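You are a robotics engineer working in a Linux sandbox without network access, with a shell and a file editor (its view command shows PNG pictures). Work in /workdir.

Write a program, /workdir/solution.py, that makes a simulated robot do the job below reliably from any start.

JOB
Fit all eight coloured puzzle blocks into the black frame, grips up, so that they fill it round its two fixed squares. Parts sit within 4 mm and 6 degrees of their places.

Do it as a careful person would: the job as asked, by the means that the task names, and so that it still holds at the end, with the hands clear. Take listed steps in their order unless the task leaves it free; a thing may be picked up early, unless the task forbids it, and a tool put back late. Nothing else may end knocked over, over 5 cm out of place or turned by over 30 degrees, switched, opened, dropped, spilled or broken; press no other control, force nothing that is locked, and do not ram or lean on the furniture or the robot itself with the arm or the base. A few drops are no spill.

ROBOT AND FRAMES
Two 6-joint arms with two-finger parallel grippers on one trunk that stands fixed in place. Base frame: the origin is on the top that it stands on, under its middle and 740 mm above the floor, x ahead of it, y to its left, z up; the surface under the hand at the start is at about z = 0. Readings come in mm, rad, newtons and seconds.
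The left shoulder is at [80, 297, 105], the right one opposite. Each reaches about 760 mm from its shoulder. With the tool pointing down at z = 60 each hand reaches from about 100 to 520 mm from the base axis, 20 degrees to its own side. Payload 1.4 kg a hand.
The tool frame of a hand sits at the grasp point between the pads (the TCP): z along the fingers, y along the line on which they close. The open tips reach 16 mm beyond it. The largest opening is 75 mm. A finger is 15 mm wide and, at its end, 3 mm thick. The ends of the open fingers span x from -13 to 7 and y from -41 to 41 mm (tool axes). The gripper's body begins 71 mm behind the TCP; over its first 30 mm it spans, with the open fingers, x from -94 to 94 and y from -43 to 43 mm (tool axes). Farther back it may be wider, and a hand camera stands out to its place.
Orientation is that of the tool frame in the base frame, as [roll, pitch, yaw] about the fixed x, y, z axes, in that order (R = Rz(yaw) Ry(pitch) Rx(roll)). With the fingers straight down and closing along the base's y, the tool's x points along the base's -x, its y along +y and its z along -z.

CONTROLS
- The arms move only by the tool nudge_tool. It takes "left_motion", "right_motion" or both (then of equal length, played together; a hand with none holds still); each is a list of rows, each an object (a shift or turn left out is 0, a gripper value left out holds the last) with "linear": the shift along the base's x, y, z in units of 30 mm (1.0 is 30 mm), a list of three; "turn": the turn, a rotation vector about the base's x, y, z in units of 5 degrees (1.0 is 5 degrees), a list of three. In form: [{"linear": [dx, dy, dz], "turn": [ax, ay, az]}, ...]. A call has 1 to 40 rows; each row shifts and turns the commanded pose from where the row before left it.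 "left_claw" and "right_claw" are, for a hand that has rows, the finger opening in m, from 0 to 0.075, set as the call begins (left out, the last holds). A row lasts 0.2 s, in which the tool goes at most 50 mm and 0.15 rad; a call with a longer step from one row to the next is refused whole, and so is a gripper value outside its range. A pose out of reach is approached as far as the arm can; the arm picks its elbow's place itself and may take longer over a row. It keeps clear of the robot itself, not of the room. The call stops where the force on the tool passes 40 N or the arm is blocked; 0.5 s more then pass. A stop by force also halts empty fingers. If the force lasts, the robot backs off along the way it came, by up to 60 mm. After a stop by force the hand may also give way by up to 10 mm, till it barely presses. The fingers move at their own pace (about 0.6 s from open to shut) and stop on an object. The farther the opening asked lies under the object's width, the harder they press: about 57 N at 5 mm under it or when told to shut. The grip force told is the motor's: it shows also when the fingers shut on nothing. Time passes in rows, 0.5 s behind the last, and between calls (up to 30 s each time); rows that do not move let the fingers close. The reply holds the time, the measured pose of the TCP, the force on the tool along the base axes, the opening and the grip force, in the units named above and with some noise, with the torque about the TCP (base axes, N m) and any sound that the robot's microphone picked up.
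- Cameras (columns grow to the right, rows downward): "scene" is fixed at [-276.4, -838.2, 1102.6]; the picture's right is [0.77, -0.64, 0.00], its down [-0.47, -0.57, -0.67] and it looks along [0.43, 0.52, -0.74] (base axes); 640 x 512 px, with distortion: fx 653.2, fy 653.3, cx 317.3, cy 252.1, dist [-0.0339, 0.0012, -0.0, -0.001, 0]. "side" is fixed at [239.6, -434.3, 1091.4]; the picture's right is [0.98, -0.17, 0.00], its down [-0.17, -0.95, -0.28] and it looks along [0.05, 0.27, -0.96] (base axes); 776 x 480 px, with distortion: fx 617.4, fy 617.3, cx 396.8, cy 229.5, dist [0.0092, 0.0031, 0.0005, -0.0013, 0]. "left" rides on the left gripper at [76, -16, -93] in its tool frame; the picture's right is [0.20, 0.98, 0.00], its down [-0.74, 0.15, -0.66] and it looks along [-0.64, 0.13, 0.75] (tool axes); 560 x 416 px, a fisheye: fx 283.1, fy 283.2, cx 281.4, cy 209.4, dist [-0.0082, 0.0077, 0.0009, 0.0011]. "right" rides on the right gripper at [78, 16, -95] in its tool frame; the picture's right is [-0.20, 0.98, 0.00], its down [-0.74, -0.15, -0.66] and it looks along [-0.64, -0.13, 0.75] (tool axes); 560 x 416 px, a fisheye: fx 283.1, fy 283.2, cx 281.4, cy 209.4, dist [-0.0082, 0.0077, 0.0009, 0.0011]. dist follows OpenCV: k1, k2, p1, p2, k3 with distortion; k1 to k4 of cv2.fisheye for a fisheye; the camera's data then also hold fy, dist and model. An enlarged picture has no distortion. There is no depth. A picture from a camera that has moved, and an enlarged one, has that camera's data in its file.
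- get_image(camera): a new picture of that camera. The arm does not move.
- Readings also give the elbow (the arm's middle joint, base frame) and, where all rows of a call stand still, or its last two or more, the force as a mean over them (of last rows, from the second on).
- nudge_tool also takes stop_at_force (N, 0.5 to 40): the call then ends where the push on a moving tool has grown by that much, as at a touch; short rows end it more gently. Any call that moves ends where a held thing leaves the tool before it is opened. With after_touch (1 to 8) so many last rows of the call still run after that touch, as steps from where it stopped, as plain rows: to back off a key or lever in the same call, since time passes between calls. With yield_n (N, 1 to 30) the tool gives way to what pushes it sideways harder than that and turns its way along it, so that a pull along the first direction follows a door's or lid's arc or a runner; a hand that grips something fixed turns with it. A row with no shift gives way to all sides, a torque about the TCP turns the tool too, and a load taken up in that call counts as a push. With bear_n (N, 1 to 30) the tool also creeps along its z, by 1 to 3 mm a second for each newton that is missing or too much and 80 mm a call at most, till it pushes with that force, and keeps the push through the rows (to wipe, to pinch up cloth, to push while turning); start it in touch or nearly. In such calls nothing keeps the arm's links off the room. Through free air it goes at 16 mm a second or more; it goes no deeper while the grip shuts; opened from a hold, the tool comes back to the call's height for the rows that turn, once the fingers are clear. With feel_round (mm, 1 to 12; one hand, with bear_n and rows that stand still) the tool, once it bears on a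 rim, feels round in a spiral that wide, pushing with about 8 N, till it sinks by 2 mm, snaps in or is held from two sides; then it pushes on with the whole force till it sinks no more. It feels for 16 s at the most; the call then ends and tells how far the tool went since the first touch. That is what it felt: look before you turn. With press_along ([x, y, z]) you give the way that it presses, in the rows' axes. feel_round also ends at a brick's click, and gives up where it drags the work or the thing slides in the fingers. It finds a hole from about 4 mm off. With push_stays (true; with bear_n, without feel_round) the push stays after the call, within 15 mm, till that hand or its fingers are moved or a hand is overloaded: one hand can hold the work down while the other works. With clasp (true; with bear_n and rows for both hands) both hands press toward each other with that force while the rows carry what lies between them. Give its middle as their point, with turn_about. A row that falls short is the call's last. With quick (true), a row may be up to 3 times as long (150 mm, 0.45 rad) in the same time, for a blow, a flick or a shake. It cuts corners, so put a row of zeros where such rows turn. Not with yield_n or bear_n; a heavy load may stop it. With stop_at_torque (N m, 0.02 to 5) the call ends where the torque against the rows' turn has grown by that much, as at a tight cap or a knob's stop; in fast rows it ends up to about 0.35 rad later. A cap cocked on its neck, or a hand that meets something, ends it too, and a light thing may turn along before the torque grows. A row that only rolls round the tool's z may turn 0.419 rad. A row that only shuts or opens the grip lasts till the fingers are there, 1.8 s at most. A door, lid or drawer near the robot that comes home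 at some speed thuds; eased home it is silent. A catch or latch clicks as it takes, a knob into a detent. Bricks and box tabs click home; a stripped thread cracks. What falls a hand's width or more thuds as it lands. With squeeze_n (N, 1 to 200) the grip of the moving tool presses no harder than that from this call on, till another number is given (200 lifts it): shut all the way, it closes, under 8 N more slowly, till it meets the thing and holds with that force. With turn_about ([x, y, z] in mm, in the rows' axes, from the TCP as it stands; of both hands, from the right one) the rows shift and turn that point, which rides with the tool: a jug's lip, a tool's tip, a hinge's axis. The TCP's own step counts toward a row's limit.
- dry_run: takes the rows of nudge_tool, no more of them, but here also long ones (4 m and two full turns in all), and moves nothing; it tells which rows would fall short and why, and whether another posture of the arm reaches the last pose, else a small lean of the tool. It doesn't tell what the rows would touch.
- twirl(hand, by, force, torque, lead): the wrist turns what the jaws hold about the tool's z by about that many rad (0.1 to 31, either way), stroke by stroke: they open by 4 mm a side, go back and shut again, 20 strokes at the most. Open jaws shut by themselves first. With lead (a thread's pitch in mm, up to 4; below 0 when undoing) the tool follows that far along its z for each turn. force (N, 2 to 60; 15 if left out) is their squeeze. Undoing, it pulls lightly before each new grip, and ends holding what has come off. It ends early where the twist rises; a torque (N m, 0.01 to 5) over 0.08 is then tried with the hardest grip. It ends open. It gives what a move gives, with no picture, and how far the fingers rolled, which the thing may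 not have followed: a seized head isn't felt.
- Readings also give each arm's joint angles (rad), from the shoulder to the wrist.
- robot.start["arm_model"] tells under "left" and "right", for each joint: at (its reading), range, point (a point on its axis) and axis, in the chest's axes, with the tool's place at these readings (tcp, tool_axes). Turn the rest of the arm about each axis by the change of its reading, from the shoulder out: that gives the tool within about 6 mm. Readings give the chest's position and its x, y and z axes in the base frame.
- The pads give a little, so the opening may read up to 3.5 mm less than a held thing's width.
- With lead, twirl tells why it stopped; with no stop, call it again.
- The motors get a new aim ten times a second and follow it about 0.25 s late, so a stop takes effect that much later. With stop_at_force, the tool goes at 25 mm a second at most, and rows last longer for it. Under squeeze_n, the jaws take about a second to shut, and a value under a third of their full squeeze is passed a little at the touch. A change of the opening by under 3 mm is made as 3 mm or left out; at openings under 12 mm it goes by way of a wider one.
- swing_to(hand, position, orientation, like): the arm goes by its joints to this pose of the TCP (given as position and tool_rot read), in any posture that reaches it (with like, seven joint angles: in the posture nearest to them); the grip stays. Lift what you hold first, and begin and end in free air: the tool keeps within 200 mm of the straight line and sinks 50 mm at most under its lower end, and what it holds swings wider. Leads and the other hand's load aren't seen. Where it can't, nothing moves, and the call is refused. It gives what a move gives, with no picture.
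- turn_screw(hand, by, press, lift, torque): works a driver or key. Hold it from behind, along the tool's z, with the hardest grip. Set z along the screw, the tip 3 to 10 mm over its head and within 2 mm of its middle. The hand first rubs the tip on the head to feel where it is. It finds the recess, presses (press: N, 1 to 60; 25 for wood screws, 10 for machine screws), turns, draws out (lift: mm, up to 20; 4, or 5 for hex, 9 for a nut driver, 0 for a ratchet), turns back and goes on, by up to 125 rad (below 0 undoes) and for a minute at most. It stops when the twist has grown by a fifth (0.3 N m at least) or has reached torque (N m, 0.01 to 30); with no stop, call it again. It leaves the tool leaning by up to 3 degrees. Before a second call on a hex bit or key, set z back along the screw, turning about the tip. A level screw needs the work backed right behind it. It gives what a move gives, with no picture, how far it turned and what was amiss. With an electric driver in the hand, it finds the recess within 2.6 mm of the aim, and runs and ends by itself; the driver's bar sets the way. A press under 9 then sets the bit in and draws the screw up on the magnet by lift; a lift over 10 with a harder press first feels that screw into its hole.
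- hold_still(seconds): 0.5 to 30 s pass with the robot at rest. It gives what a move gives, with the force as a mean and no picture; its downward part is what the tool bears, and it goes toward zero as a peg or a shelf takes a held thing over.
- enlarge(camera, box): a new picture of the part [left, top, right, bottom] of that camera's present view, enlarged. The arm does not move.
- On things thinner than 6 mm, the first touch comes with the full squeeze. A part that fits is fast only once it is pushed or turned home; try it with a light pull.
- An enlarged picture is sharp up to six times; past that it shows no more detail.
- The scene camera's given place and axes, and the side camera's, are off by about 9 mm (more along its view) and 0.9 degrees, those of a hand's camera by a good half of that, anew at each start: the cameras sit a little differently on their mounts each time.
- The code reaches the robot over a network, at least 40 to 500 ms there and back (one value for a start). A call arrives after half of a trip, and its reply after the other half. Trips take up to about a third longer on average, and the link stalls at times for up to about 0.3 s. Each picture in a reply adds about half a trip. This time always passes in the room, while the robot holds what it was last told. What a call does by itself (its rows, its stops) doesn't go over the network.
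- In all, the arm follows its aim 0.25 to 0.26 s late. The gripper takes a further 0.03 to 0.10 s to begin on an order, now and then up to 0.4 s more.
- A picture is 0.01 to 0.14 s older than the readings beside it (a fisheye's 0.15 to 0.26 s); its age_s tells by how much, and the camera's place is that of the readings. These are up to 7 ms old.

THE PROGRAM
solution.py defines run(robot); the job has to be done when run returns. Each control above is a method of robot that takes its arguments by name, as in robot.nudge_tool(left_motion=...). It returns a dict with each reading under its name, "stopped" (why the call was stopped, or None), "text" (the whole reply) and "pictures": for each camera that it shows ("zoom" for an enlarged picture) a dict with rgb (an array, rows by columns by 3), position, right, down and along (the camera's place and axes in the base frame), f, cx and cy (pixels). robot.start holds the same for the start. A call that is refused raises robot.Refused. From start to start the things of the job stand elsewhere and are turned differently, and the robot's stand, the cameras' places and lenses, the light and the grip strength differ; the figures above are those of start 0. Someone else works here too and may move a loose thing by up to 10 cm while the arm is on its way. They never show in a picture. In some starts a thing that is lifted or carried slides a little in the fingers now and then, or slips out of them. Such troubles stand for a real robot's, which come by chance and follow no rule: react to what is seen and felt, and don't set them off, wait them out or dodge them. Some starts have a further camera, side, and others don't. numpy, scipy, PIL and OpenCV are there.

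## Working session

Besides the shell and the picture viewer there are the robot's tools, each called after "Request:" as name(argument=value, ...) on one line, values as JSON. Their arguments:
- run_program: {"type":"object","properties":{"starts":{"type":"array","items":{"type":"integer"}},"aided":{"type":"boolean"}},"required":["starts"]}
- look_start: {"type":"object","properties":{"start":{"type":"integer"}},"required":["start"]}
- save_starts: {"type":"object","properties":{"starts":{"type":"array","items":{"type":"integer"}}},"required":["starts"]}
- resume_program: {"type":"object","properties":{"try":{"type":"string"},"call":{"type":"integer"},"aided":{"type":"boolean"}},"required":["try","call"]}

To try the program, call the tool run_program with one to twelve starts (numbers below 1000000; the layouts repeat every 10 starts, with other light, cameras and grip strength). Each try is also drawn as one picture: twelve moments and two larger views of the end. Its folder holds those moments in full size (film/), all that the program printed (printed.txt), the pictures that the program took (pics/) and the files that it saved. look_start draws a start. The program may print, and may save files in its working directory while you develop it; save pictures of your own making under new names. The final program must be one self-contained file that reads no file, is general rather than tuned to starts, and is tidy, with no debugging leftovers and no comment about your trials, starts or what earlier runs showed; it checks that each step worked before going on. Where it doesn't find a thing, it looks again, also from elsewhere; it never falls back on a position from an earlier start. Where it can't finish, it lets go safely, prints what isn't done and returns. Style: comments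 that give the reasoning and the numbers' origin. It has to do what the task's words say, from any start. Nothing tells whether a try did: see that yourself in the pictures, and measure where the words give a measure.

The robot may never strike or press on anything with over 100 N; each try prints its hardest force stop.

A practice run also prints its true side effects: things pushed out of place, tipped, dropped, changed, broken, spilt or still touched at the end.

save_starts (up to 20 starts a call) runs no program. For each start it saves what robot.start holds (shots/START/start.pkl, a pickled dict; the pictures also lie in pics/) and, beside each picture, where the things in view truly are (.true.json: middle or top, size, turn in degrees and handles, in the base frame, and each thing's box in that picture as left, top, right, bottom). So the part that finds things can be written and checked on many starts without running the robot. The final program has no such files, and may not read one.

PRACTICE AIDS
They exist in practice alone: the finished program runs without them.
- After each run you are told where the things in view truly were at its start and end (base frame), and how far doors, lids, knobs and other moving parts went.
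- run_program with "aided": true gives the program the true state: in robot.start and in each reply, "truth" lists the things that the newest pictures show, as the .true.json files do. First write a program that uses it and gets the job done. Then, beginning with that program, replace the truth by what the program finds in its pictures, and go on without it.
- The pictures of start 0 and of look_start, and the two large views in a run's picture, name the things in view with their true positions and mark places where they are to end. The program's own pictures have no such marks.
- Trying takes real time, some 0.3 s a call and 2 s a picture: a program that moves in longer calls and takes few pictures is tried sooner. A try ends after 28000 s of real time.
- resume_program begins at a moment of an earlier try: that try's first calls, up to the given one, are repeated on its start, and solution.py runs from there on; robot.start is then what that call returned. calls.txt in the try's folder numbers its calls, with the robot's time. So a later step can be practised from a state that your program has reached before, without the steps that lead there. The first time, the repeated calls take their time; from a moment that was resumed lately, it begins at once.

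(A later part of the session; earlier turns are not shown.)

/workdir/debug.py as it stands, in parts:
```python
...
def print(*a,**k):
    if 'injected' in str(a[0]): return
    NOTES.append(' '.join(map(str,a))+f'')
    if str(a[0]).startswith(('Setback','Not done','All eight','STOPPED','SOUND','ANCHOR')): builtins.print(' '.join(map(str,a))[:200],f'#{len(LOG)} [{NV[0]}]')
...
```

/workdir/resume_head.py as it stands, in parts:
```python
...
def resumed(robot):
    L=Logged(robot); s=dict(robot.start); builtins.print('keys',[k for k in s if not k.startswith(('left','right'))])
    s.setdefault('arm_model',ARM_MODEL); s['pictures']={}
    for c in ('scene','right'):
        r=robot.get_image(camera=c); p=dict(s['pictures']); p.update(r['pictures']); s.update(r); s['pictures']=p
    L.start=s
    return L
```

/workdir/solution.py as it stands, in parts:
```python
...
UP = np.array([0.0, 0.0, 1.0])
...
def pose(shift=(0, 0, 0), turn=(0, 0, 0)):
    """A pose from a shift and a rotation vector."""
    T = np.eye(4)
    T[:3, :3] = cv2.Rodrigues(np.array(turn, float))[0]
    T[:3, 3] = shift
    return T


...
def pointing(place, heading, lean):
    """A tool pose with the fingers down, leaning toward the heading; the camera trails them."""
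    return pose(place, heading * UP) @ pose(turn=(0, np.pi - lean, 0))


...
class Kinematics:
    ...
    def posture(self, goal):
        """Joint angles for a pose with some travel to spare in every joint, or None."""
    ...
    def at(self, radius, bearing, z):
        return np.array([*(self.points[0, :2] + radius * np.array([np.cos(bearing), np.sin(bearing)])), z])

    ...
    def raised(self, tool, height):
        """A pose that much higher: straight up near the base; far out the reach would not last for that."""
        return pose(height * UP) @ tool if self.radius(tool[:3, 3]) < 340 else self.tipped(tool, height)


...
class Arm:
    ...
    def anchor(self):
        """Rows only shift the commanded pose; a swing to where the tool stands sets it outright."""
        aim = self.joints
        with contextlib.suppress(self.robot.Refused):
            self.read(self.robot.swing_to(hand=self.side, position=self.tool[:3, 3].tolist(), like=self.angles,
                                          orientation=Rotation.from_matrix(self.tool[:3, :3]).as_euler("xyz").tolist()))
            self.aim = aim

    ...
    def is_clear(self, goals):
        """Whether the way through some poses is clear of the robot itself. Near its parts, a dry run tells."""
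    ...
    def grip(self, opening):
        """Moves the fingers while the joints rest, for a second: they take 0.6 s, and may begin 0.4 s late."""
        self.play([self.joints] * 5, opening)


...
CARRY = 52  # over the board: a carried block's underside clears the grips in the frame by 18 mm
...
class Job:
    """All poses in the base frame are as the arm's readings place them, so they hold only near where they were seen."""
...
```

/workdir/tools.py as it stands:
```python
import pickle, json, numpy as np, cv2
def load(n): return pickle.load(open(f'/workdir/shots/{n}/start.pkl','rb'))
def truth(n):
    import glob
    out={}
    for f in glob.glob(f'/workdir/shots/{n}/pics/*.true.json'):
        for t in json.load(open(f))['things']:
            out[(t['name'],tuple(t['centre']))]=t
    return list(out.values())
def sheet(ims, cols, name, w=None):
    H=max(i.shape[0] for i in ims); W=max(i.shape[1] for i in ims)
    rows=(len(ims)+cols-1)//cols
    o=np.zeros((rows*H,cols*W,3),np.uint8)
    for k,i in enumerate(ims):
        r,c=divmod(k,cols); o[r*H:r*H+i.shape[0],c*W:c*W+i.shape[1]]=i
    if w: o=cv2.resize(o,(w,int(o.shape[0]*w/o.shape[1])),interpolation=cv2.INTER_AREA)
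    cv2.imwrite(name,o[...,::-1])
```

```bash
cd /workdir && grep -n "BLOCK\|rough\|take \|Setback\|  go\|close" runs/039_start225/notes.txt | cut -c1-190 | sed -n 1,400p | awk '/orange/{f=1} f' | head -120
```

```text
163:BLOCK orange [  80.43 -159.24    9.5     0.12   -0.13   -0.06] False 32.00 [1.43 0.15 2.17 1.24 1.6  0.16] #150
164:      go [ 0.55  5.46 -4.65  2.1   0.95  0.57] [ 0.68 -0.04  0.38 -0.09 -0.15  0.  ] #151
165:   [18] close ora 0.00/118
166:Setback with the orange block: it is no longer where it was
167:      go [ 0.85 -5.48 -7.32  2.68 -0.74  1.47] [ 0.57 -0.33  2.25  0.11  0.57 -0.06] #154
168:      go [ -5.99   2.28 -12.55   4.74  -3.54   0.3 ] [ 2.1   1.18  2.17  0.14  0.31 -0.35] #156
170:   [20] close fra 0.90/372
171:      go [ 1.37 -0.98 -0.53  1.42  6.59 12.97] [-0.28  0.32  0.3  -0.38  0.   -0.66] #159
173:   [22] close ora 0.90/172
371:rough [ -3.43   2.4   31.34 156.03 -49.2   44.74] 32.00 [ 2.19  0.18  2.26  1.26  1.7  -0.28] #358
372:BLOCK orange [  25.4  -193.59    5.77   -0.04    0.02   -0.04] False 32.00 [ 2.19  0.18  2.26  1.26  1.7  -0.28] #358
373:      go [2.81 0.07 0.21 0.97 3.99 1.09] [-0.29  0.24  0.13 -0.28 -0.14  0.08] #359
374:   [23] close ora 0.94/128
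375:take 35 [ 0.16 10.63  3.98  0.73  1.56  0.36] #360
376:      go [-23.62  92.99  24.7  -98.5   35.69 -12.42] [ 15.92  11.14 -19.14  -0.91  -1.57  -0.27] #362
377:   [24] close ora 0.93/157
378:take 7 [15.09 11.93 19.58  0.65  1.46  0.29] #364
379:      go [ -27.15   91.92   26.39 -100.04   32.87  -16.81] [ 15.8   11.28 -19.6   -0.66  -1.46  -0.19] #365
380:   [25] close ora 0.90/157
381:take 7 [15.12 11.97 19.53  0.59  1.46  0.25] #367
382:      go [-27.72  91.62  24.63 -98.1   33.1  -18.04] [ 15.7   11.49 -19.13  -0.65  -1.46  -0.15] #368
383:   [26] close ora 0.92/157
384:take 7 [15.2  11.97 19.51  0.6   1.52  0.28] #370
385:      go [-27.41  92.94  23.96 -97.71  33.42 -17.12] [ 15.8   11.48 -19.09  -0.66  -1.52  -0.18] #371
386:   [27] close ora 0.91/157
387:take 7 [15.24 11.96 19.39  0.59  1.5   0.24] #373
388:      go [-28.71  92.96  23.45 -97.34  32.83 -17.11] [ 15.76  11.55 -19.02  -0.59  -1.5   -0.24] #374
389:   [28] close ora 0.91/157
390:take 7 [15.28 11.93 19.34  0.63  1.51  0.25] #376
391:Setback with the orange block: the hand does not get over its grip
392:      go [ 2.94 -6.74 -1.54 -2.51 -0.12  2.42] [-2.79 -1.07  7.65  0.17 -0.34 -0.02] #378
393:      go [-6.24 -3.56  2.81  0.21 -0.71 -1.7 ] [-0.75  1.83  0.44 -0.02  0.03 -0.25] #381
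395:   [30] close fra 0.94/397
396:      go [ 4.41 -5.12  4.21 -2.26 10.54 16.  ] [-0.57  0.39 -0.3  -0.6   0.17 -0.66] #384
398:   [32] close ora 0.91/173
646:rough [ -3.43   2.4   31.34 156.03 -49.2   44.74] 32.00 [ 2.19  0.18  2.26  1.26  1.7  -0.28] #633
647:BLOCK orange [  25.35 -193.72    5.8    -0.04    0.02   -0.04] False 32.00 [ 2.19  0.18  2.26  1.26  1.7  -0.28] #633
648:      go [ 6.22  4.86  0.12 -0.97 -0.47  3.13] [ 0.69 -0.79 -0.33 -0.1  -0.23  0.15] #634
649:   [33] close ora 0.93/141
650:take 35 [1.16 9.86 3.33 0.38 1.72 0.21] #635
651:      go [ -24.3    99.64   24.75 -100.36   29.04  -15.04] [ 16.74  10.45 -19.93  -0.44  -1.72  -0.11] #637
652:   [34] close ora 0.93/163
653:take 7 [16.05 11.09 20.28  0.37  1.62  0.22] #639
654:      go [-27.25  98.45  23.66 -99.72  28.88 -15.89] [ 16.62  10.83 -19.67  -0.37  -1.62  -0.22] #640
655:   [35] close ora 0.89/163
656:take 7 [16.14 11.08 20.2   0.4   1.74  0.25] #642
657:      go [-26.53 100.55  23.51 -99.78  29.66 -14.37] [ 16.75  10.78 -19.81  -0.4   -1.74  -0.25] #643
658:   [36] close ora 0.91/163
659:take 7 [16.12 11.07 20.12  0.37  1.7   0.22] #645
660:      go [-24.69  98.84  23.4  -99.52  28.71 -15.43] [ 16.8   10.54 -19.56  -0.43  -1.64  -0.12] #646
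661:   [37] close ora 0.89/163
662:take 7 [16.13 11.09 20.12  0.36  1.66  0.18] #648
663:      go [-26.42  99.47  23.   -99.3   28.54 -15.66] [ 16.78  10.71 -19.58  -0.36  -1.66  -0.18] #649
664:   [38] close ora 0.90/163
665:take 7 [16.19 11.07 20.09  0.38  1.68  0.19] #651
666:Setback with the orange block: the hand does not get over its grip
667:      go [  0.12 -14.23   1.65  -1.91  -0.61   5.21] [-3.82 -1.27  7.35  0.21 -0.1  -0.34] #653
668:      go [ 1.16 -1.61 -1.81 -0.14  2.58  5.75] [ 0.51 -0.17  0.82 -0.14  0.2  -0.26] #656
670:   [40] close fra 0.94/394
671:      go [  4.45   5.56 -12.03   3.47   0.4    1.34] [ 1.94 -1.3   1.1  -0.02  0.17  0.18] #659
673:   [42] close red 0.90/167
676:BLOCK red [182.52 -33.07  10.19  -0.03   0.01  -0.4 ] True 0.00 [ 1.28  0.18  1.97  1.03  1.56 -1.46] #663
677:      go [ 3.18 -1.24 -1.04 -1.53  1.45 -1.34] [ 0.77  0.8   0.64 -0.22 -0.07  0.26] #664
678:   [43] close red 0.85/197
679:take 35 [0.71 5.63 0.22 0.36 0.5  0.55] #665
680:      go [ 0.07 -2.1  -0.6   1.5   1.61 -1.76] [-0.25  0.03  0.81 -0.08 -0.08  0.1 ] #667
681:   [44] close red 0.84/159
682:take 7 [0.42 1.56 0.57 0.04 0.23 0.06] #668
693:      go [ 0.43 -9.19  0.12  0.89 -1.29  2.4 ] [ 0.34 -0.36  2.48 -0.46  0.12 -0.11] #677
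694:   [45] close red 0.83/113
696:      go [-3.58 -4.88 -2.02  2.16 -0.19  1.1 ] [-0.41  0.94  1.98 -0.08  0.26 -0.26] #679
698:      go [-2.84  3.26 -1.1   2.32 -0.15  2.21] [-0.66  0.61 -0.66  0.11 -0.23 -0.29] #682
700:      go [-1.4  -8.18 -0.82 -1.98  0.25  2.16] [ 0.81  0.73  2.59 -0.24  0.58 -0.2 ] #684
745:      go [  1.45 -12.24   0.39  -0.78  -0.68   1.19] [ 0.33 -0.56  3.61 -0.23  0.68  0.02] #718
748:      go [ -0.63 -14.99  18.73 -10.8   -2.94  -0.99] [-1.37 -0.19  1.46  0.16  0.4   0.02] #720
750:   [56] close gre 0.87/215
751:BLOCK green [ 480.72 -163.14    3.39    0.02    0.05    1.43] True 0.00 [0.23 0.69 1.25 1.25 1.58 1.94] #722
752:      go [ 2.3  -1.28 -0.76  0.62 -0.81  0.82] [-1.09  0.36  0.77  0.06 -0.08  0.08] #723
753:   [57] close gre 0.91/170
754:take 35 [5.29 1.19 1.89 0.33 0.87 0.25] #724
755:      go [  2.07   4.04 -10.79   8.56  -0.5   -0.14] [-1.12 -0.09  1.04 -0.11  0.01  0.12] #726
756:   [58] close gre 0.86/157
757:take 7 [1.43 0.4  1.47 0.07 0.2  0.28] #727
769:      go [ -0.26 -11.61   2.6   -9.26  -2.57  -0.84] [-1.18 -1.86  4.48  0.93 -0.5   0.06] #737
770:   [59] close gre 0.91/128
772:      go [ 1.34 -6.99 -7.6   2.09 -1.15 -1.13] [ 1.41  0.06  3.9  -0.27  0.66  0.14] #739
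774:      go [ 1.63 -6.03  5.05 -4.81 -0.99  0.31] [ 0.3  -0.66  0.64 -0.11  0.32  0.07] #742
776:      go [ 0.5  -8.68 -0.54 -2.26 -0.24 -1.85] [ 0.99  0.35  2.8  -0.29  0.59  0.13] #744
805:      go [  2.26 -17.17   3.38  -2.76   1.42   1.73] [ 0.06 -0.62  4.7  -0.51  0.8   0.03] #769
808:      go [-0.49 -1.17 -3.97  3.08 -3.02  1.57] [ 0.45 -0.36  1.43  0.16  0.12 -0.12] #771
810:   [67] close blu 0.77/207
811:BLOCK blue [ 524.97 -392.19    2.12    0.02    0.05    0.79] True 12.00 [-0.2   0.9   0.87  1.24  1.7   0.58] #773
812:      go [ 1.56 -4.01  5.83 -7.61  1.73  4.71] [ 0.45 -1.    0.28  0.12  0.33 -0.22] #774
813:   [68] close blu 0.92/156
814:take 35 [2.45 3.4  2.74 0.54 0.07 0.03] #775
815:      go [ 1.65  3.33 -6.45  0.3  -2.04 -2.29] [ 0.37 -1.48  0.06  0.2   0.07  0.2 ] #777
816:   [69] close blu 0.86/155
817:take 7 [1.2  1.96 0.57 0.29 0.06 0.21] #778
832:      go [  0.34 -13.21   4.04 -10.49   0.29   0.08] [ 2.92 -1.4   4.54  0.59  0.95 -0.11] #791
833:   [70] close blu 0.92/124
835:      go [ 2.27 -6.07  0.69 -2.68  0.55 -3.05] [ 1.4  -0.04  1.66 -0.25  0.36  0.35] #793
837:      go [ 1.23  0.94 -4.73  1.45 -3.8   2.08] [ 1.6  -0.39  0.52  0.12  0.23 -0.04] #796
839:      go [ 0.8   1.33 -8.51  2.   -1.99 -2.1 ] [ 2.26  0.72  1.23 -0.06  0.31  0.2 ] #798
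865:      go [ 0.77 -5.28 -0.56  5.61 -2.38  0.61] [ 0.02 -1.11  1.95  0.12  0.09  0.01] #819
868:      go [-2.08 -1.7  -4.41 -2.97  2.61  2.87] [ 2.04  1.25  1.49 -0.19  0.52 -0.27] #821
870:   [78] close yel 0.95/216
871:BLOCK yellow [ 558.69 -238.81    1.84   -0.04    0.03   -1.12] True 18.00 [ 0.12  0.92  0.85  1.13  1.48 -0.32] #823
872:      go [ -3.33   2.07 -10.96   0.21  -1.07  -0.79] [ 2.19  2.21  1.46 -0.16  0.48 -0.09] #824
873:   [79] close yel 0.91/171
874:take 35 [6.62 3.23 2.6  0.16 0.39 0.01] #825
875:BLOCK yellow [ 562.77 -238.01    4.34   -0.04    0.03   -1.12] True 18.00 [ 0.12  0.95  0.78  1.17  1.48 -0.32] #825
876:      go [ -1.56  -7.32   8.56 -14.04   0.96   1.89] [ 1.94  1.48  1.02 -0.31  0.67 -0.12] #826
877:   [80] close yel 0.89/163
878:take 35 [1.66 1.48 1.4  0.19 0.72 0.12] #827
879:      go [-2.05 -1.98 -6.99  6.34  1.32 -2.57] [ 0.47  1.33  2.71 -0.15  0.12  0.05] #829
880:   [81] close yel 0.89/171
881:take 7 [1.71 0.87 2.59 0.09 0.18 0.18] #830
896:      go [ -0.44 -11.63  -8.01  -3.47  -1.13  -0.58] [ 5.37  1.19  6.65 -0.37  1.26  0.14] #844
897:   [82] close yel 0.95/129
899:      go [ 3.14 -2.61 -2.66  0.38 -4.24  1.58] [ 1.77 -1.11  0.96  0.12  0.36  0.13] #846
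```

View /workdir/runs/039_start225/film.png

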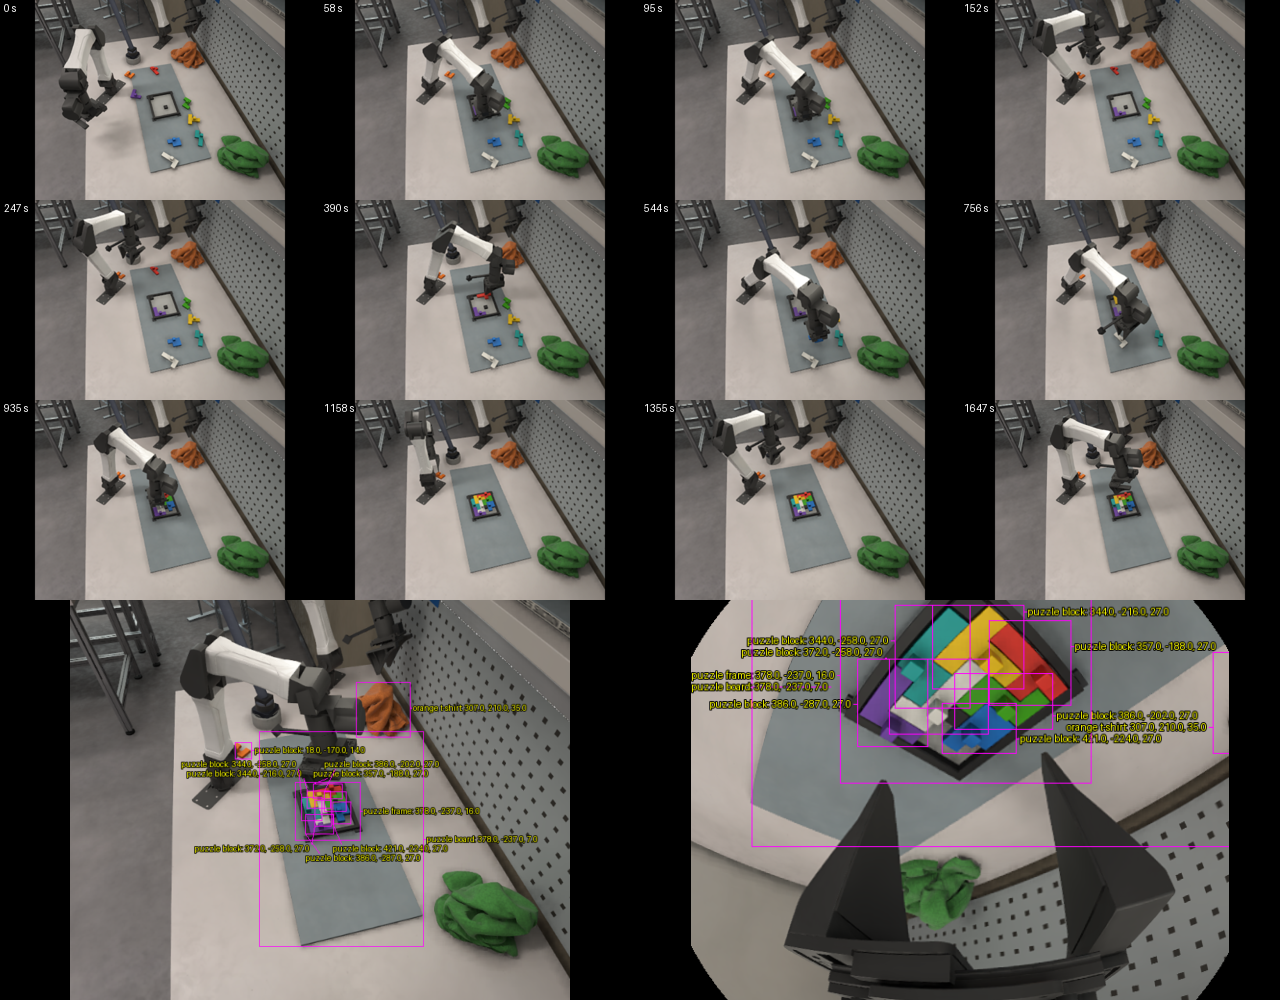

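```bash
cd /workdir && sed -n 174,372p runs/039_start225/notes.txt | grep dry | cut -c1-230 | awk 'NR%6==1' | head -40; sed -n 368,372p runs/039_start225/notes.txt | cut -c1-250;  grep dry runs/039_start225/notes.txt | sed 's/.*\] [0-9]* //' | sed 's/[0-9.]\+/N/g' | cut -c1-150 | sort | uniq -c | sort -rn | head; cat debug.py | head -70; cat probe3.py resume_head.py
```

```text
      dry 113.16 108.00 [ 1.46 -0.62  2.6   1.2   1.56  1.5 ] 20 right hand would fall short: row 16, 17, 18, 19, 20 (row 16: the arm would meet the robot's body; short by 5.0 mm and 0.017 rad; no clear posture reac #162
      dry 113.39 108.31 [ 1.57 -0.62  2.59  1.21  1.62  1.61] 21 right hand would fall short: row 17, 18, 19, 20, 21 (row 17: the arm would meet the robot's body; short by 3.0 mm and 0.0 rad; no clear posture reache #168
      dry 114.07 109.22 [ 1.89 -0.55  2.55  1.27  1.8   1.94] 21 right hand would fall short: row 18, 19, 20, 21 (row 18: the arm would meet the robot's body; short by 8.0 mm and 0.035 rad; no clear posture reaches  #174
      dry 110.74 104.45 [ 1.24 -0.5   2.6   1.3   0.97 -1.92] 19 right hand would fall short: row 15, 16, 17, 18, 19 (row 15: the arm would meet the robot's body; short by 5.0 mm and 0.052 rad; no clear posture reac #180
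      dry 115.59 107.03 [1.69 0.09 2.28 1.22 1.48 0.14] 14 right hand would fall short: row 13, 14 (row 13: the arm would meet the robot's body; short by 28.0 mm and 0.0 rad; no clear posture reaches the last  #186
      dry 113.70 108.23 [ 1.58 -0.65  2.6   1.25  1.62  1.83] 21 right hand would fall short: row 17, 18, 19, 20, 21 (row 17: the arm would meet the robot's body; short by 8.0 mm and 0.017 rad; no clear posture reac #192
      dry 109.26 104.50 [ 1.11 -0.57  2.64  1.29  0.89 -1.85] 18 right hand would fall short: row 14, 15, 16, 17, 18 (row 14: the arm would meet the robot's body; short by 5.0 mm and 0.07 rad; no clear posture reach #198
      dry 111.42 107.97 [ 2.69 -0.97  2.75  1.3   1.8  -1.78] 21 right hand would fall short: row 16, 17, 18, 19, 20, 21 (row 16: the arm would meet the robot's body; short by 17.0 mm and 0.035 rad; no clear posture #204
      dry 115.06 109.30 [ 2.4   0.09  2.34  1.22  1.79 -0.45] 17 right hand would fall short: row 16, 17 (row 16: the arm would meet the robot's body; short by 23.0 mm and 0.0 rad; no clear posture reaches the last  #210
      dry 112.52 106.36 [ 1.98 -0.6   2.57  1.16  1.4  -1.32] 18 right hand would fall short: row 15, 16, 17, 18 (row 15: the arm would meet the robot's body; short by 6.0 mm and 0.017 rad; no clear posture reaches  #216
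      dry 112.29 105.42 [ 1.67 -0.59  2.57  1.22  1.2  -1.65] 18 right hand would fall short: row 15, 16, 17, 18 (row 15: the arm would meet the robot's body; short by 8.0 mm and 0.052 rad; no clear posture reaches  #222
      dry 112.60 106.69 [ 1.15 -0.39  2.58  1.15  1.34  0.96] 19 right hand would fall short: row 16, 17, 18, 19 (row 16: the arm would meet the robot's body; short by 7.0 mm and 0.035 rad; no clear posture reaches  #228
      dry 116.94 107.25 [1.79 0.24 2.2  1.29 1.52 0.03] 14 right hand would fall short: row 9, 10, 11, 12, 13, 14 (row 9: the arm would meet the robot's body; short by 3.0 mm and 0.035 rad; no clear posture re #234
      dry 108.61 109.70 [ 2.3  -0.88  2.68  1.13  2.05  1.14] 18 right hand would fall short: row 16, 17, 18 (row 16: the arm would meet the robot's body; short by 15.0 mm and 0.017 rad; no clear posture reaches the #240
      dry 106.21 111.06 [ 2.89 -0.71  2.72  1.34  2.35  1.86] 20 right hand would fall short: row 16, 17, 18, 19, 20 (row 16: the arm would meet the robot's body; short by 7.0 mm and 0.087 rad; no clear posture reac #246
      dry 114.02 106.94 [ 1.53 -0.11  2.4   1.15  1.44  0.4 ] 16 right hand would fall short: row 15, 16 (row 15: the arm would meet the robot's body; short by 26.0 mm and 0.0 rad; no clear posture reaches the last  #252
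      dry 115.85 106.10 [1.46 0.19 2.28 1.25 1.38 0.29] 16 right hand would fall short: row 15, 16 (row 15: the arm would meet the robot's body; short by 26.0 mm and 0.0 rad; no clear posture reaches the last  #258
      dry 112.67 108.70 [ 1.68 -0.59  2.57  1.16  1.68  1.3 ] 19 right hand would fall short: row 16, 17, 18, 19 (row 16: the arm would meet the robot's body; short by 5.0 mm and 0.017 rad; no clear posture reaches  #264
      dry 112.57 109.66 [ 2.   -0.6   2.57  1.21  1.89  1.63] 19 right hand would fall short: row 16, 17, 18, 19 (row 16: the arm would meet the robot's body; short by 6.0 mm and 0.035 rad; no clear posture reaches  #270
      dry 112.85 107.35 [ 1.35 -0.43  2.55  1.14  1.44  0.96] 18 right hand would fall short: row 16, 17, 18 (row 16: the arm would meet the robot's body; short by 13.0 mm and 0.0 rad; no clear posture reaches the l #276
      dry 112.64 109.02 [ 2.65 -0.28  2.55  1.15  1.85 -0.84] 19 right hand would fall short: row 17, 18, 19 (row 17: the arm would meet the robot's body; short by 15.0 mm and 0.017 rad; no clear posture reaches the #282
      dry 111.87 108.22 [ 1.66 -0.51  2.54  1.09  1.59  0.74] 17 right hand would fall short: row 16, 17 (row 16: the arm would meet the robot's body; short by 23.0 mm and 0.0 rad; no clear posture reaches the last  #288
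      dry 110.11 109.57 [ 2.09 -0.76  2.63  1.12  1.92  1.14] 17 right hand would fall short: row 14, 15, 16, 17 (row 14: the arm would meet the robot's body; short by 6.0 mm and 0.017 rad; no clear posture reaches  #294
      dry 108.31 111.05 [ 2.71 -0.63  2.67  1.3   2.27  1.86] 19 right hand would fall short: row 15, 16, 17, 18, 19 (row 15: the arm would meet the robot's body; short by 7.0 mm and 0.087 rad; no clear posture reac #300
      dry 113.78 106.84 [ 1.44 -0.15  2.42  1.15  1.42  0.5 ] 16 right hand would fall short: row 15, 16 (row 15: the arm would meet the robot's body; short by 26.0 mm and 0.0 rad; no clear posture reaches the last  #306
      dry 109.40 106.27 [ 0.44 -0.62  2.81  1.26  1.11  1.02] 23 right hand would fall short: row 17, 18, 19, 20, 21, 22, 23 (row 17: the arm would meet the robot's body; short by 15.0 mm and 0.105 rad; no clear pos #312
      dry 113.26 106.71 [ 2.1  -0.63  2.59  1.21  1.47 -1.62] 19 right hand would fall short: row 16, 17, 18, 19 (row 16: the arm would meet the robot's body; short by 11.0 mm and 0.017 rad; no clear posture reaches #318
      dry 111.78 109.61 [ 2.   -0.64  2.59  1.17  1.88  1.42] 18 right hand would fall short: row 15, 16, 17, 18 (row 15: the arm would meet the robot's body; short by 11.0 mm and 0.052 rad; no clear posture reaches #324
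      dry 112.40 108.34 [ 2.6  -0.5   2.61  1.16  1.78 -1.1 ] 20 right hand would fall short: row 17, 18, 19, 20 (row 17: the arm would meet the robot's body; short by 12.0 mm and 0.035 rad; no clear posture reaches #330
      dry 113.25 107.06 [ 2.21 -0.67  2.61  1.22  1.53 -1.68] 20 right hand would fall short: row 16, 17, 18, 19, 20 (row 16: the arm would meet the robot's body; short by 6.0 mm and 0.017 rad; no clear posture reac #336
      dry 111.08 109.49 [ 1.99 -0.69  2.6   1.14  1.87  1.23] 18 right hand would fall short: row 15, 16, 17, 18 (row 15: the arm would meet the robot's body; short by 10.0 mm and 0.035 rad; no clear posture reaches #342
      dry 113.53 106.76 [ 1.37 -0.19  2.46  1.14  1.4   0.61] 17 right hand would fall short: row 16, 17 (row 16: the arm would meet the robot's body; short by 25.0 mm and 0.0 rad; no clear posture reaches the last  #348
      dry 111.09 109.49 [ 2.95 -0.33  2.66  1.15  1.97 -0.87] 22 right hand would fall short: row 18, 19, 20, 21, 22 (row 18: the arm would meet the robot's body; short by 13.0 mm and 0.105 rad; no clear posture rea #354
      dry 111.35 108.33 [ 1.43 -0.91  2.69  1.19  1.54  1.48] 21 right hand would fall short: row 17, 18, 19, 20, 21 (row 17: the arm would meet the robot's body; short by 14.0 mm and 0.017 rad; no clear posture rea #356
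      dry 114.39 106.69 [ 2.01 -0.28  2.44  1.2   1.44 -1.1 ] 17 right hand would fall short: row 16, 17 (row 16: the arm would meet the robot's body; short by 13.0 mm and 0.0 rad; no clear posture reaches the last  #357
      dry 114.15 106.39 [ 1.95 -0.32  2.45  1.2   1.39 -1.17] 17 right hand would fall short: row 16, 17 (row 16: the arm would meet the robot's body; short by 13.0 mm and 0.0 rad; no clear posture reaches the last  #358
rough [ -3.43   2.4   31.34 156.03 -49.2   44.74] 32.00 [ 2.19  0.18  2.26  1.26  1.7  -0.28] #358
BLOCK orange [  25.4  -193.59    5.77   -0.04    0.02   -0.04] False 32.00 [ 2.19  0.18  2.26  1.26  1.7  -0.28] #358
    601 right hand would fall short: row N, N (row N: the arm would meet the robot's body; short by N mm and N rad; no clear posture reaches the last  #N
    469 right hand would fall short: row N, N, N, N (row N: the arm would meet the robot's body; short by N mm and N rad; no clear posture reaches  #N
    437 right hand would fall short: row N, N, N, N, N (row N: the arm would meet the robot's body; short by N mm and N rad; no clear posture reac #N
    312 right hand would fall short: row N, N, N, N, N (row N: the arm would meet the robot's body; short by N mm and N rad; no clear posture rea #N
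    168 right hand would fall short: row N, N, N (row N: the arm would meet the robot's body; short by N mm and N rad; no clear posture reaches the la #N
    152 right hand would fall short: row N, N, N, N (row N: the arm would meet the robot's body; short by N mm and N rad; no clear posture reaches #N
    136 right hand would fall short: row N, N (row N: the arm would meet the robot's body; short by N mm and N rad; no clear posture reaches the last p #N
    134 right hand would fall short: row N, N, N (row N: the arm would meet the robot's body; short by N mm and N rad; no clear posture reaches the l #N
    108 right hand would fall short: row N, N (row N: the arm would meet the robot's body; short by N mm and N rad; no clear posture reaches the las #N
     94 right hand would fall short: row N, N, N, N, N, N (row N: the arm would meet the robot's body; short by N mm and N rad; no clear posture #N


import pickle, traceback, os, time
np.set_printoptions(precision=2,suppress=True,linewidth=190)
LOG=[]; NV=[0]; NOTES=[]
import builtins
def print(*a,**k):
    if 'injected' in str(a[0]): return
    NOTES.append(' '.join(map(str,a))+f'')
    if str(a[0]).startswith(('Setback','Not done','All eight','STOPPED','SOUND','ANCHOR')): builtins.print(' '.join(map(str,a))[:200],f'#{len(LOG)} [{NV[0]}]')
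def overlay(view,bodies,camera=None,z=1.0,gamma=.7):
    camera=view.pose if camera is None else camera
    im=cv2.resize((255*(view.rgb/255)**gamma).astype(np.uint8),None,fx=z,fy=z,interpolation=cv2.INTER_CUBIC)
    m=cv2.resize(view.masked,im.shape[1::-1],interpolation=cv2.INTER_NEAREST)
    cv2.drawContours(im,cv2.findContours(m,cv2.RETR_LIST,cv2.CHAIN_APPROX_NONE)[0],-1,(0,255,255),1)
    for b in bodies:
        i,px,n,rim=visible_edges(view,camera,b,bodies,0)
        for u,r in zip(px,rim): cv2.circle(im,tuple(int(round(x)) for x in (u+.5)*z-.5),1,(255,0,255) if r else (255,255,0),-1)
    return im
def note(*w):
    if len(w)>1 and isinstance(w[1],View):
        tag,v,B,cam=w; NV[0]+=1; os.makedirs('ov',exist_ok=True)
        cv2.imwrite(f'ov/{NV[0]:03d}.jpg',overlay(v,B,cam)[...,::-1])
        d={k:x for k,x in v.__dict__.items() if k!='maps'}; d['rgb']=cv2.imencode('.png',v.rgb.astype(np.uint8))[1]; d['masked']=cv2.imencode('.png',v.masked)[1]
        pickle.dump((tag,d,[(b.solid.name,b.at,b.expected,b.held,b.seen,b.support*b.seen) for b in B],cam),open(f'ov/{NV[0]:03d}.pkl','wb'))
        print(f'   [{NV[0]}]',tag,' '.join(f'{b.solid.name[:3]} {b.support:.2f}/{b.seen}' for b in B))
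    else: print(*[f'{x:.2f}' if isinstance(x,float) else x for x in w],f'#{len(LOG)}')
class Logged:
    def __init__(s,robot): s.r=robot; s.start=robot.start; s.Refused=robot.Refused; s.n=0
    def __getattr__(s,n):
        def f(**kw):
            r=getattr(s.r,n)(**kw); s.n+=1
            LOG.append((n,kw,{k:v for k,v in r.items() if k not in('pictures','text')}))
            if r.get('stopped'): print('STOPPED',s.n,r['stopped'])
            if 'sound' in r['text'].lower() or 'heard' in r['text'].lower(): print('SOUND',s.n,[l for l in r['text'].splitlines() if 'sound' in l.lower() or 'heard' in l.lower()])
            odd=[l[:250] for l in r['text'].splitlines() if not l.startswith(('left_','right','chest','t:','stopped'))]
            if odd and n in('nudge_tool','swing_to'): print('TEXT',s.n,odd)
            return r
        return f
_run=run
def run(robot):
    try: _run(Logged(robot))
    except Exception: traceback.print_exc(file=__import__('sys').stdout)
    finally: pickle.dump(LOG,open('log.pkl','wb')); open('notes.txt','w').write('\n'.join(NOTES))

def report(self, word, name):
    at, target = self.in_frame(), self.puzzle.best_offset(name, self.placed)
    note(word, name, (self.puzzle.offset(name, at) - target) * [1, 1, 57], "z", moved(at, np.r_[np.mean(SHAPES[name], 0) * CELL, 0])[2], "tilt", np.degrees(tilt_of(at)),
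         "target", target * [1, 1, 57], self.puzzle.room(name, self.puzzle.shifted(name, target, 0), self.placed))

Job.report=report

def room(self, name, at, placed):
    """The narrowest gap between a block and the frame or the placed blocks."""
    offsets = {other: np.zeros(3) for other in self.places}
    offsets.update({other: self.offset(other, T) for other, T in {**placed, name: at}.items()})
    counts = [own == name and (other is None or other in placed) for own, other, _, _ in self.joins]
    return self.gaps(offsets)[counts].min(initial=2 * GAP)

Puzzle.room=room

def run(robot):
    L=resumed(robot); job=Job(L); m=job.model
    try:
        job.arm.anchor(); m0=job.eye.mount.copy(); job.prepare(); builtins.print('mount',six(job.eye.mount@inverse(m0))); job.find_frame()
        job.puzzle
    except Exception as e: builtins.print('E',e)
    try:
        job.site=pose([414,-202,13],-np.pi/4*UP) if job.site is None else job.site
        if not job.puzzle:
            job.puzzle=type('P',(),{'solid':frame_solid([]),'places':{'teal':np.eye(4)}})()
        job.loose={'teal':pose([712,-353,8])}
        b=job.find('teal'); builtins.print('found',six(b),m.radius(b[:3,3]))
        job.take('teal',b)
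    except Exception as e: builtins.print('E',repr(e))
    open('notes.txt','w').write('\n'.join(NOTES))

ARM_MODEL={'left': {'at': [0.19373, 0.06981, 0.0, 1.77692, 1.30079, 1.55579, 0.1885], 'range': [[-2.58309, 3.01942], [-1.53589, 2.05949], [0.0, 0.0], [0.03491, 3.05433], [-1.53589, 1.53589], [0.03491, 3.10669], [-2.05949, 2.05949]], 'point': [[60.0, 300.0, -40.9], [79.6, 296.1, 0.0], [79.6, 296.1, 0.0], [97.7, 292.6, 263.4], [345.1, 244.1, 254.4], [383.4, 236.6, 180.2], [344.3, 243.7, 145.1]], 'axis': [[0.0, 0.0, -1.0], [0.1925, 0.9813, 0.0], [0.0, 0.0, 0.0], [0.1925, 0.9813, 0.0], [0.1925, 0.9813, 0.0], [0.9813, -0.1925, -0.006], [0.0087, 0.0135, 0.9999]], 'slides': [False, False, False, False, False, False, False], 'tcp': [299.2, 242.2, 14.5], 'tool_axes': [[-1.0, 0.0052, 0.0087], [0.0051, 0.9999, -0.0136], [-0.0087, -0.0135, -0.9999]]}, 'right': {'at': [0.00838, 0.45117, 0.0, 1.28456, 1.42105, 1.55893, 0.0178], 'range': [[-2.58309, 3.01942], [-1.53589, 2.05949], [0.0, 0.0], [0.03491, 3.05433], [-1.53589, 1.53589], [0.03491, 3.10669], [-2.05949, 2.05949]], 'point': [[60.0, -300.0, -40.9], [80.0, -299.8, 0.0], [80.0, -299.8, 0.0], [195.1, -298.8, 237.6], [446.6, -296.7, 256.6], [485.0, -296.4, 182.0], [445.0, -296.4, 147.3]], 'axis': [[0.0, 0.0, 1.0], [-0.0084, 1.0, 0.0], [0.0, 0.0, 0.0], [-0.0084, 1.0, 0.0], [-0.0084, 1.0, 0.0], [-0.9999, -0.0084, 0.015], [-0.0151, 0.0118, -0.9998]], 'slides': [False, False, False, False, False, False, False], 'tcp': [399.0, -294.4, 17.0], 'tool_axes': [[-0.9998, 0.0094, 0.0152], [0.0096, 0.9999, 0.0117], [-0.0151, 0.0118, -0.9998]]}}
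def resumed(robot):
    L=Logged(robot); s=dict(robot.start); builtins.print('keys',[k for k in s if not k.startswith(('left','right'))])
    s.setdefault('arm_model',ARM_MODEL); s['pictures']={}
    for c in ('scene','right'):
        r=robot.get_image(camera=c); p=dict(s['pictures']); p.update(r['pictures']); s.update(r); s['pictures']=p
    L.start=s
    return L
```

```bash
cd /workdir && python3 -c "
from tools import *
ims=[cv2.imread(f)[...,::-1] for f in ['runs/039_start225/ov/021.jpg','runs/039_start225/ov/022.jpg','runs/039_start225/ov/023.jpg','runs/039_start225/ov/024.jpg']]
import glob
fs=sorted(glob.glob('runs/039_start225/film/*')); print(fs)
ims+= [cv2.imread(fs[k])[...,::-1] for k in (9,-2)]
sheet(ims,3,'tmp_a.png',1700)"; python3 -c "
from tools import *
print(load(5)['arm_model']['right'])"
```

```text
['runs/039_start225/film/00_0s.png', 'runs/039_start225/film/01_58s.png', 'runs/039_start225/film/02_95s.png', 'runs/039_start225/film/03_152s.png', 'runs/039_start225/film/04_247s.png', 'runs/039_start225/film/05_390s.png', 'runs/039_start225/film/06_544s.png', 'runs/039_start225/film/07_756s.png', 'runs/039_start225/film/08_935s.png', 'runs/039_start225/film/09_1158s.png', 'runs/039_start225/film/10_1355s.png', 'runs/039_start225/film/11_1647s.png']
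{'at': [-1.03009, 0.03316, 0.0, 1.79717, 1.32662, 1.58162, -1.01404], 'range': [[-2.58309, 3.01942], [-1.53589, 2.05949], [0.0, 0.0], [0.03491, 3.05433], [-1.53589, 1.53589], [0.03491, 3.10669], [-2.05949, 2.05949]], 'point': [[60.0, -300.0, -40.9], [70.3, -317.1, 0.0], [70.3, -317.1, 0.0], [74.8, -324.7, 263.9], [204.6, -540.9, 259.0], [224.3, -573.8, 184.4], [203.4, -539.7, 149.7]], 'axis': [[0.0, 0.0, 1.0], [0.8574, 0.5147, 0.0], [0.0, 0.0, 0.0], [0.8574, 0.5147, 0.0], [0.8574, 0.5147, 0.0], [-0.5146, 0.8573, 0.0154], [-0.0172, 0.0076, -0.9998]], 'slides': [False, False, False, False, False, False, False], 'tcp': [157.2, -538.0, 19.5], 'tool_axes': [[-0.9997, 0.0159, 0.0174], [0.016, 0.9998, 0.0073], [-0.0172, 0.0076, -0.9998]]}
```

View /workdir/tmp_a.png

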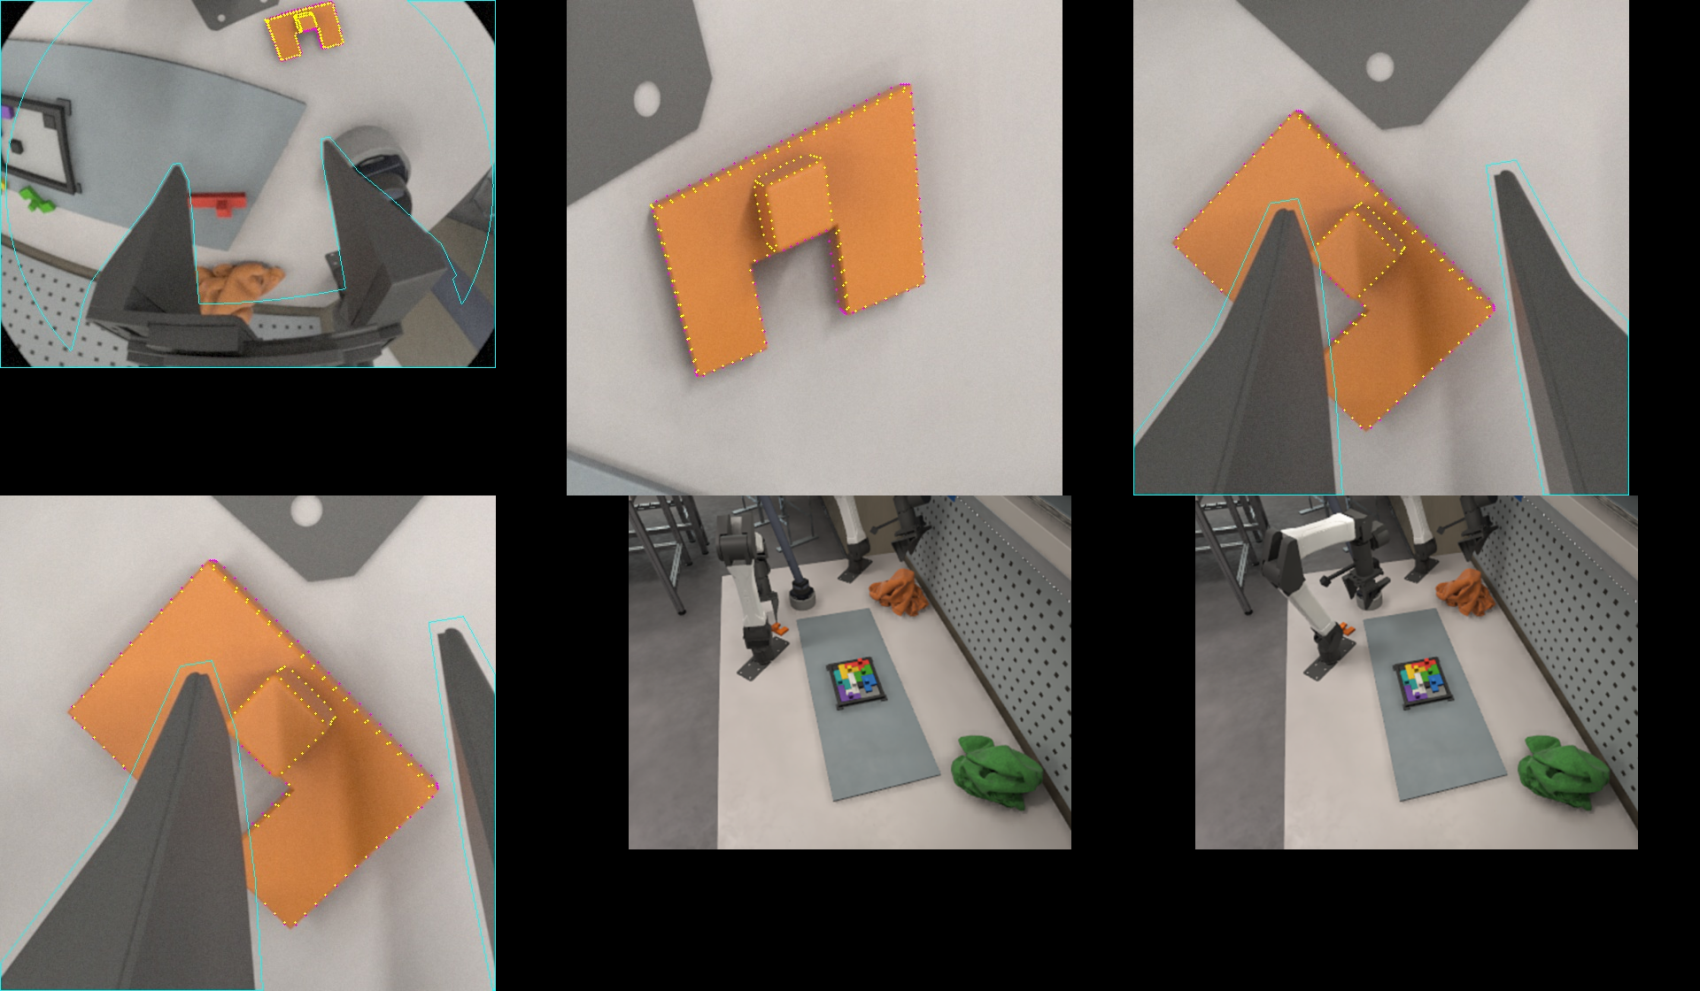

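```bash
cd /workdir && cat > probe4.py <<'E'

def run(robot):
    L=resumed(robot); job=Job(L); m=job.model; arm=job.arm
    arm.anchor()
    def clear(T):
        if m.posture(T) is None: return None
        return arm.is_clear([m.raised(T,CARRY),T])
    for opening in (32,):
      arm.grip(opening)
      for dh,lean in ((0,-32),(0,-45),(0,-16),(0,0),(70,0),(-70,0),(70,-24),(-70,-24)):
        for z in (3,16):
            out=[]
            for b in (30,60,75,90,108,125):
                def T(r): return pointing(m.at(r,np.radians(b),z),np.radians(b+dh),np.radians(lean))@pose(-16*UP)
                lo,hi=70,198
                for _ in range(5):
                    r=(lo+hi)/2
                    c=clear(T(r))
                    if c: hi=r
                    else: lo=r; why=c
                out.append('%d:%d%s'%(b,hi,'k' if why is None else ''))
            builtins.print(opening,'dh',dh,'lean',lean,'z',z,' '.join(out))
E
cat src/[a-y]_*.py debug.py resume_head.py probe4.py > solution.py; python3 -c "import solution"; sed -n 158,163p runs/039_start225/calls.txt
```

```text
158 139.7 s enlarge
159 144.7 s nudge_tool
160 144.9 s get_image
161 146.5 s enlarge
162 147.0 s dry_run
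163 147.1 s dry_run
```

Request:
resume_program(try="039_start225", call=161, aided=true)

```text
start 225: the program ran to its end; ended at 205 s after 470 calls; force stops 0; side effects: none; picture: runs/040_start225/film.png
truly, at the start (base frame, mm): puzzle block middle [193.0, -18.0, 22.0], turned 66.0 degrees; puzzle block middle [484.0, -158.0, 22.0], turned -9.0 degrees; puzzle block middle [537.0, -400.0, 22.0], turned -137.0 degrees; puzzle block middle [72.0, -140.0, 21.0], turned -94.0 degrees; puzzle block middle [563.0, -236.0, 22.0], turned -65.0 degrees; puzzle block middle [557.0, -488.0, 22.0], turned -1.0 degrees; puzzle block middle [208.0, -247.0, 22.0], turned -69.0 degrees; puzzle block middle [626.0, -320.0, 22.0], turned 109.0 degrees; orange t-shirt middle [307.0, 210.0, 35.0], its own corners (two of the hem, then the upper outer ends) [[247.0, 164.0, 2.0], [295.0, 227.0, 2.0], [392.0, 148.0, 1.0], [209.0, 229.0, 1.0]], the middle of its top edge [412.0, 229.0, 2.0], 17% lying open; puzzle frame middle [378.0, -237.0, 16.0], turned -45.0 degrees; puzzle board middle [378.0, -237.0, 7.0], turned -45.0 degrees
truly, at the end (base frame, mm): puzzle block middle [193.0, -18.0, 22.0], turned 66.0 degrees; puzzle block middle [484.0, -158.0, 22.0], turned -9.0 degrees; puzzle block middle [537.0, -400.0, 22.0], turned -136.0 degrees; puzzle block middle [18.0, -170.0, 14.0], turned -94.0 degrees; puzzle block middle [563.0, -236.0, 22.0], turned -65.0 degrees; puzzle block middle [557.0, -488.0, 22.0], turned -1.0 degrees; puzzle block middle [386.0, -286.0, 27.0], turned -45.0 degrees; puzzle block middle [626.0, -320.0, 22.0], turned 109.0 degrees; orange t-shirt middle [307.0, 210.0, 35.0], its own corners (two of the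 hem, then the upper outer ends) [[247.0, 164.0, 2.0], [295.0, 227.0, 2.0], [392.0, 148.0, 1.0], [209.0, 229.0, 1.0]], the middle of its top edge [412.0, 229.0, 2.0], 17% lying open; puzzle frame middle [378.0, -237.0, 16.0], turned -45.0 degrees; puzzle board middle [378.0, -237.0, 7.0], turned -45.0 degrees
keys ['stopped', 'text', 't', 'chest position', 'chest axes', '2.94 times; it has an f, cx and cy of its own', 'truth', 'pictures', 'arm_model']
32 dh 0 lean -32 z 3 30:94 60:110 75:122 90:198 108:198 125:106
32 dh 0 lean -32 z 16 30:90 60:110 75:122 90:198 108:198 125:106
32 dh 0 lean -45 z 3 30:74 60:110 75:122 90:198k 108:198k 125:102
32 dh 0 lean -45 z 16 30:74 60:114 75:122 90:198k 108:198k 125:106
32 dh 0 lean -16 z 3 30:130 60:130 75:130 90:130 108:198 125:130
32 dh 0 lean -16 z 16 30:122 60:122 75:122 90:122 108:198 125:122
32 dh 0 lean 0 z 3 30:166 60:166 75:166 90:166 108:198 125:166
32 dh 0 lean 0 z 16 30:162 60:162 75:162 90:162 108:198 125:158
32 dh 70 lean 0 z 3 30:110 60:134 75:146 90:150 108:138 125:110
32 dh 70 lean 0 z 16 30:110 60:126 75:142 90:142 108:134 125:110
32 dh -70 lean 0 z 3 30:110 60:114 75:142 90:150 108:142 125:126
32 dh -70 lean 0 z 16 30:110 60:114 75:134 90:146 108:138 125:122
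32 dh 70 lean -24 z 3 30:102 60:134 75:198 90:198 108:126 125:98
32 dh 70 lean -24 z 16 30:98 60:130 75:198 90:198 108:126 125:98
32 dh -70 lean -24 z 3 30:90 60:110 75:130 90:138 108:138 125:130
32 dh -70 lean -24 z 16 30:90 60:110 75:130 90:138 108:134 125:122
```

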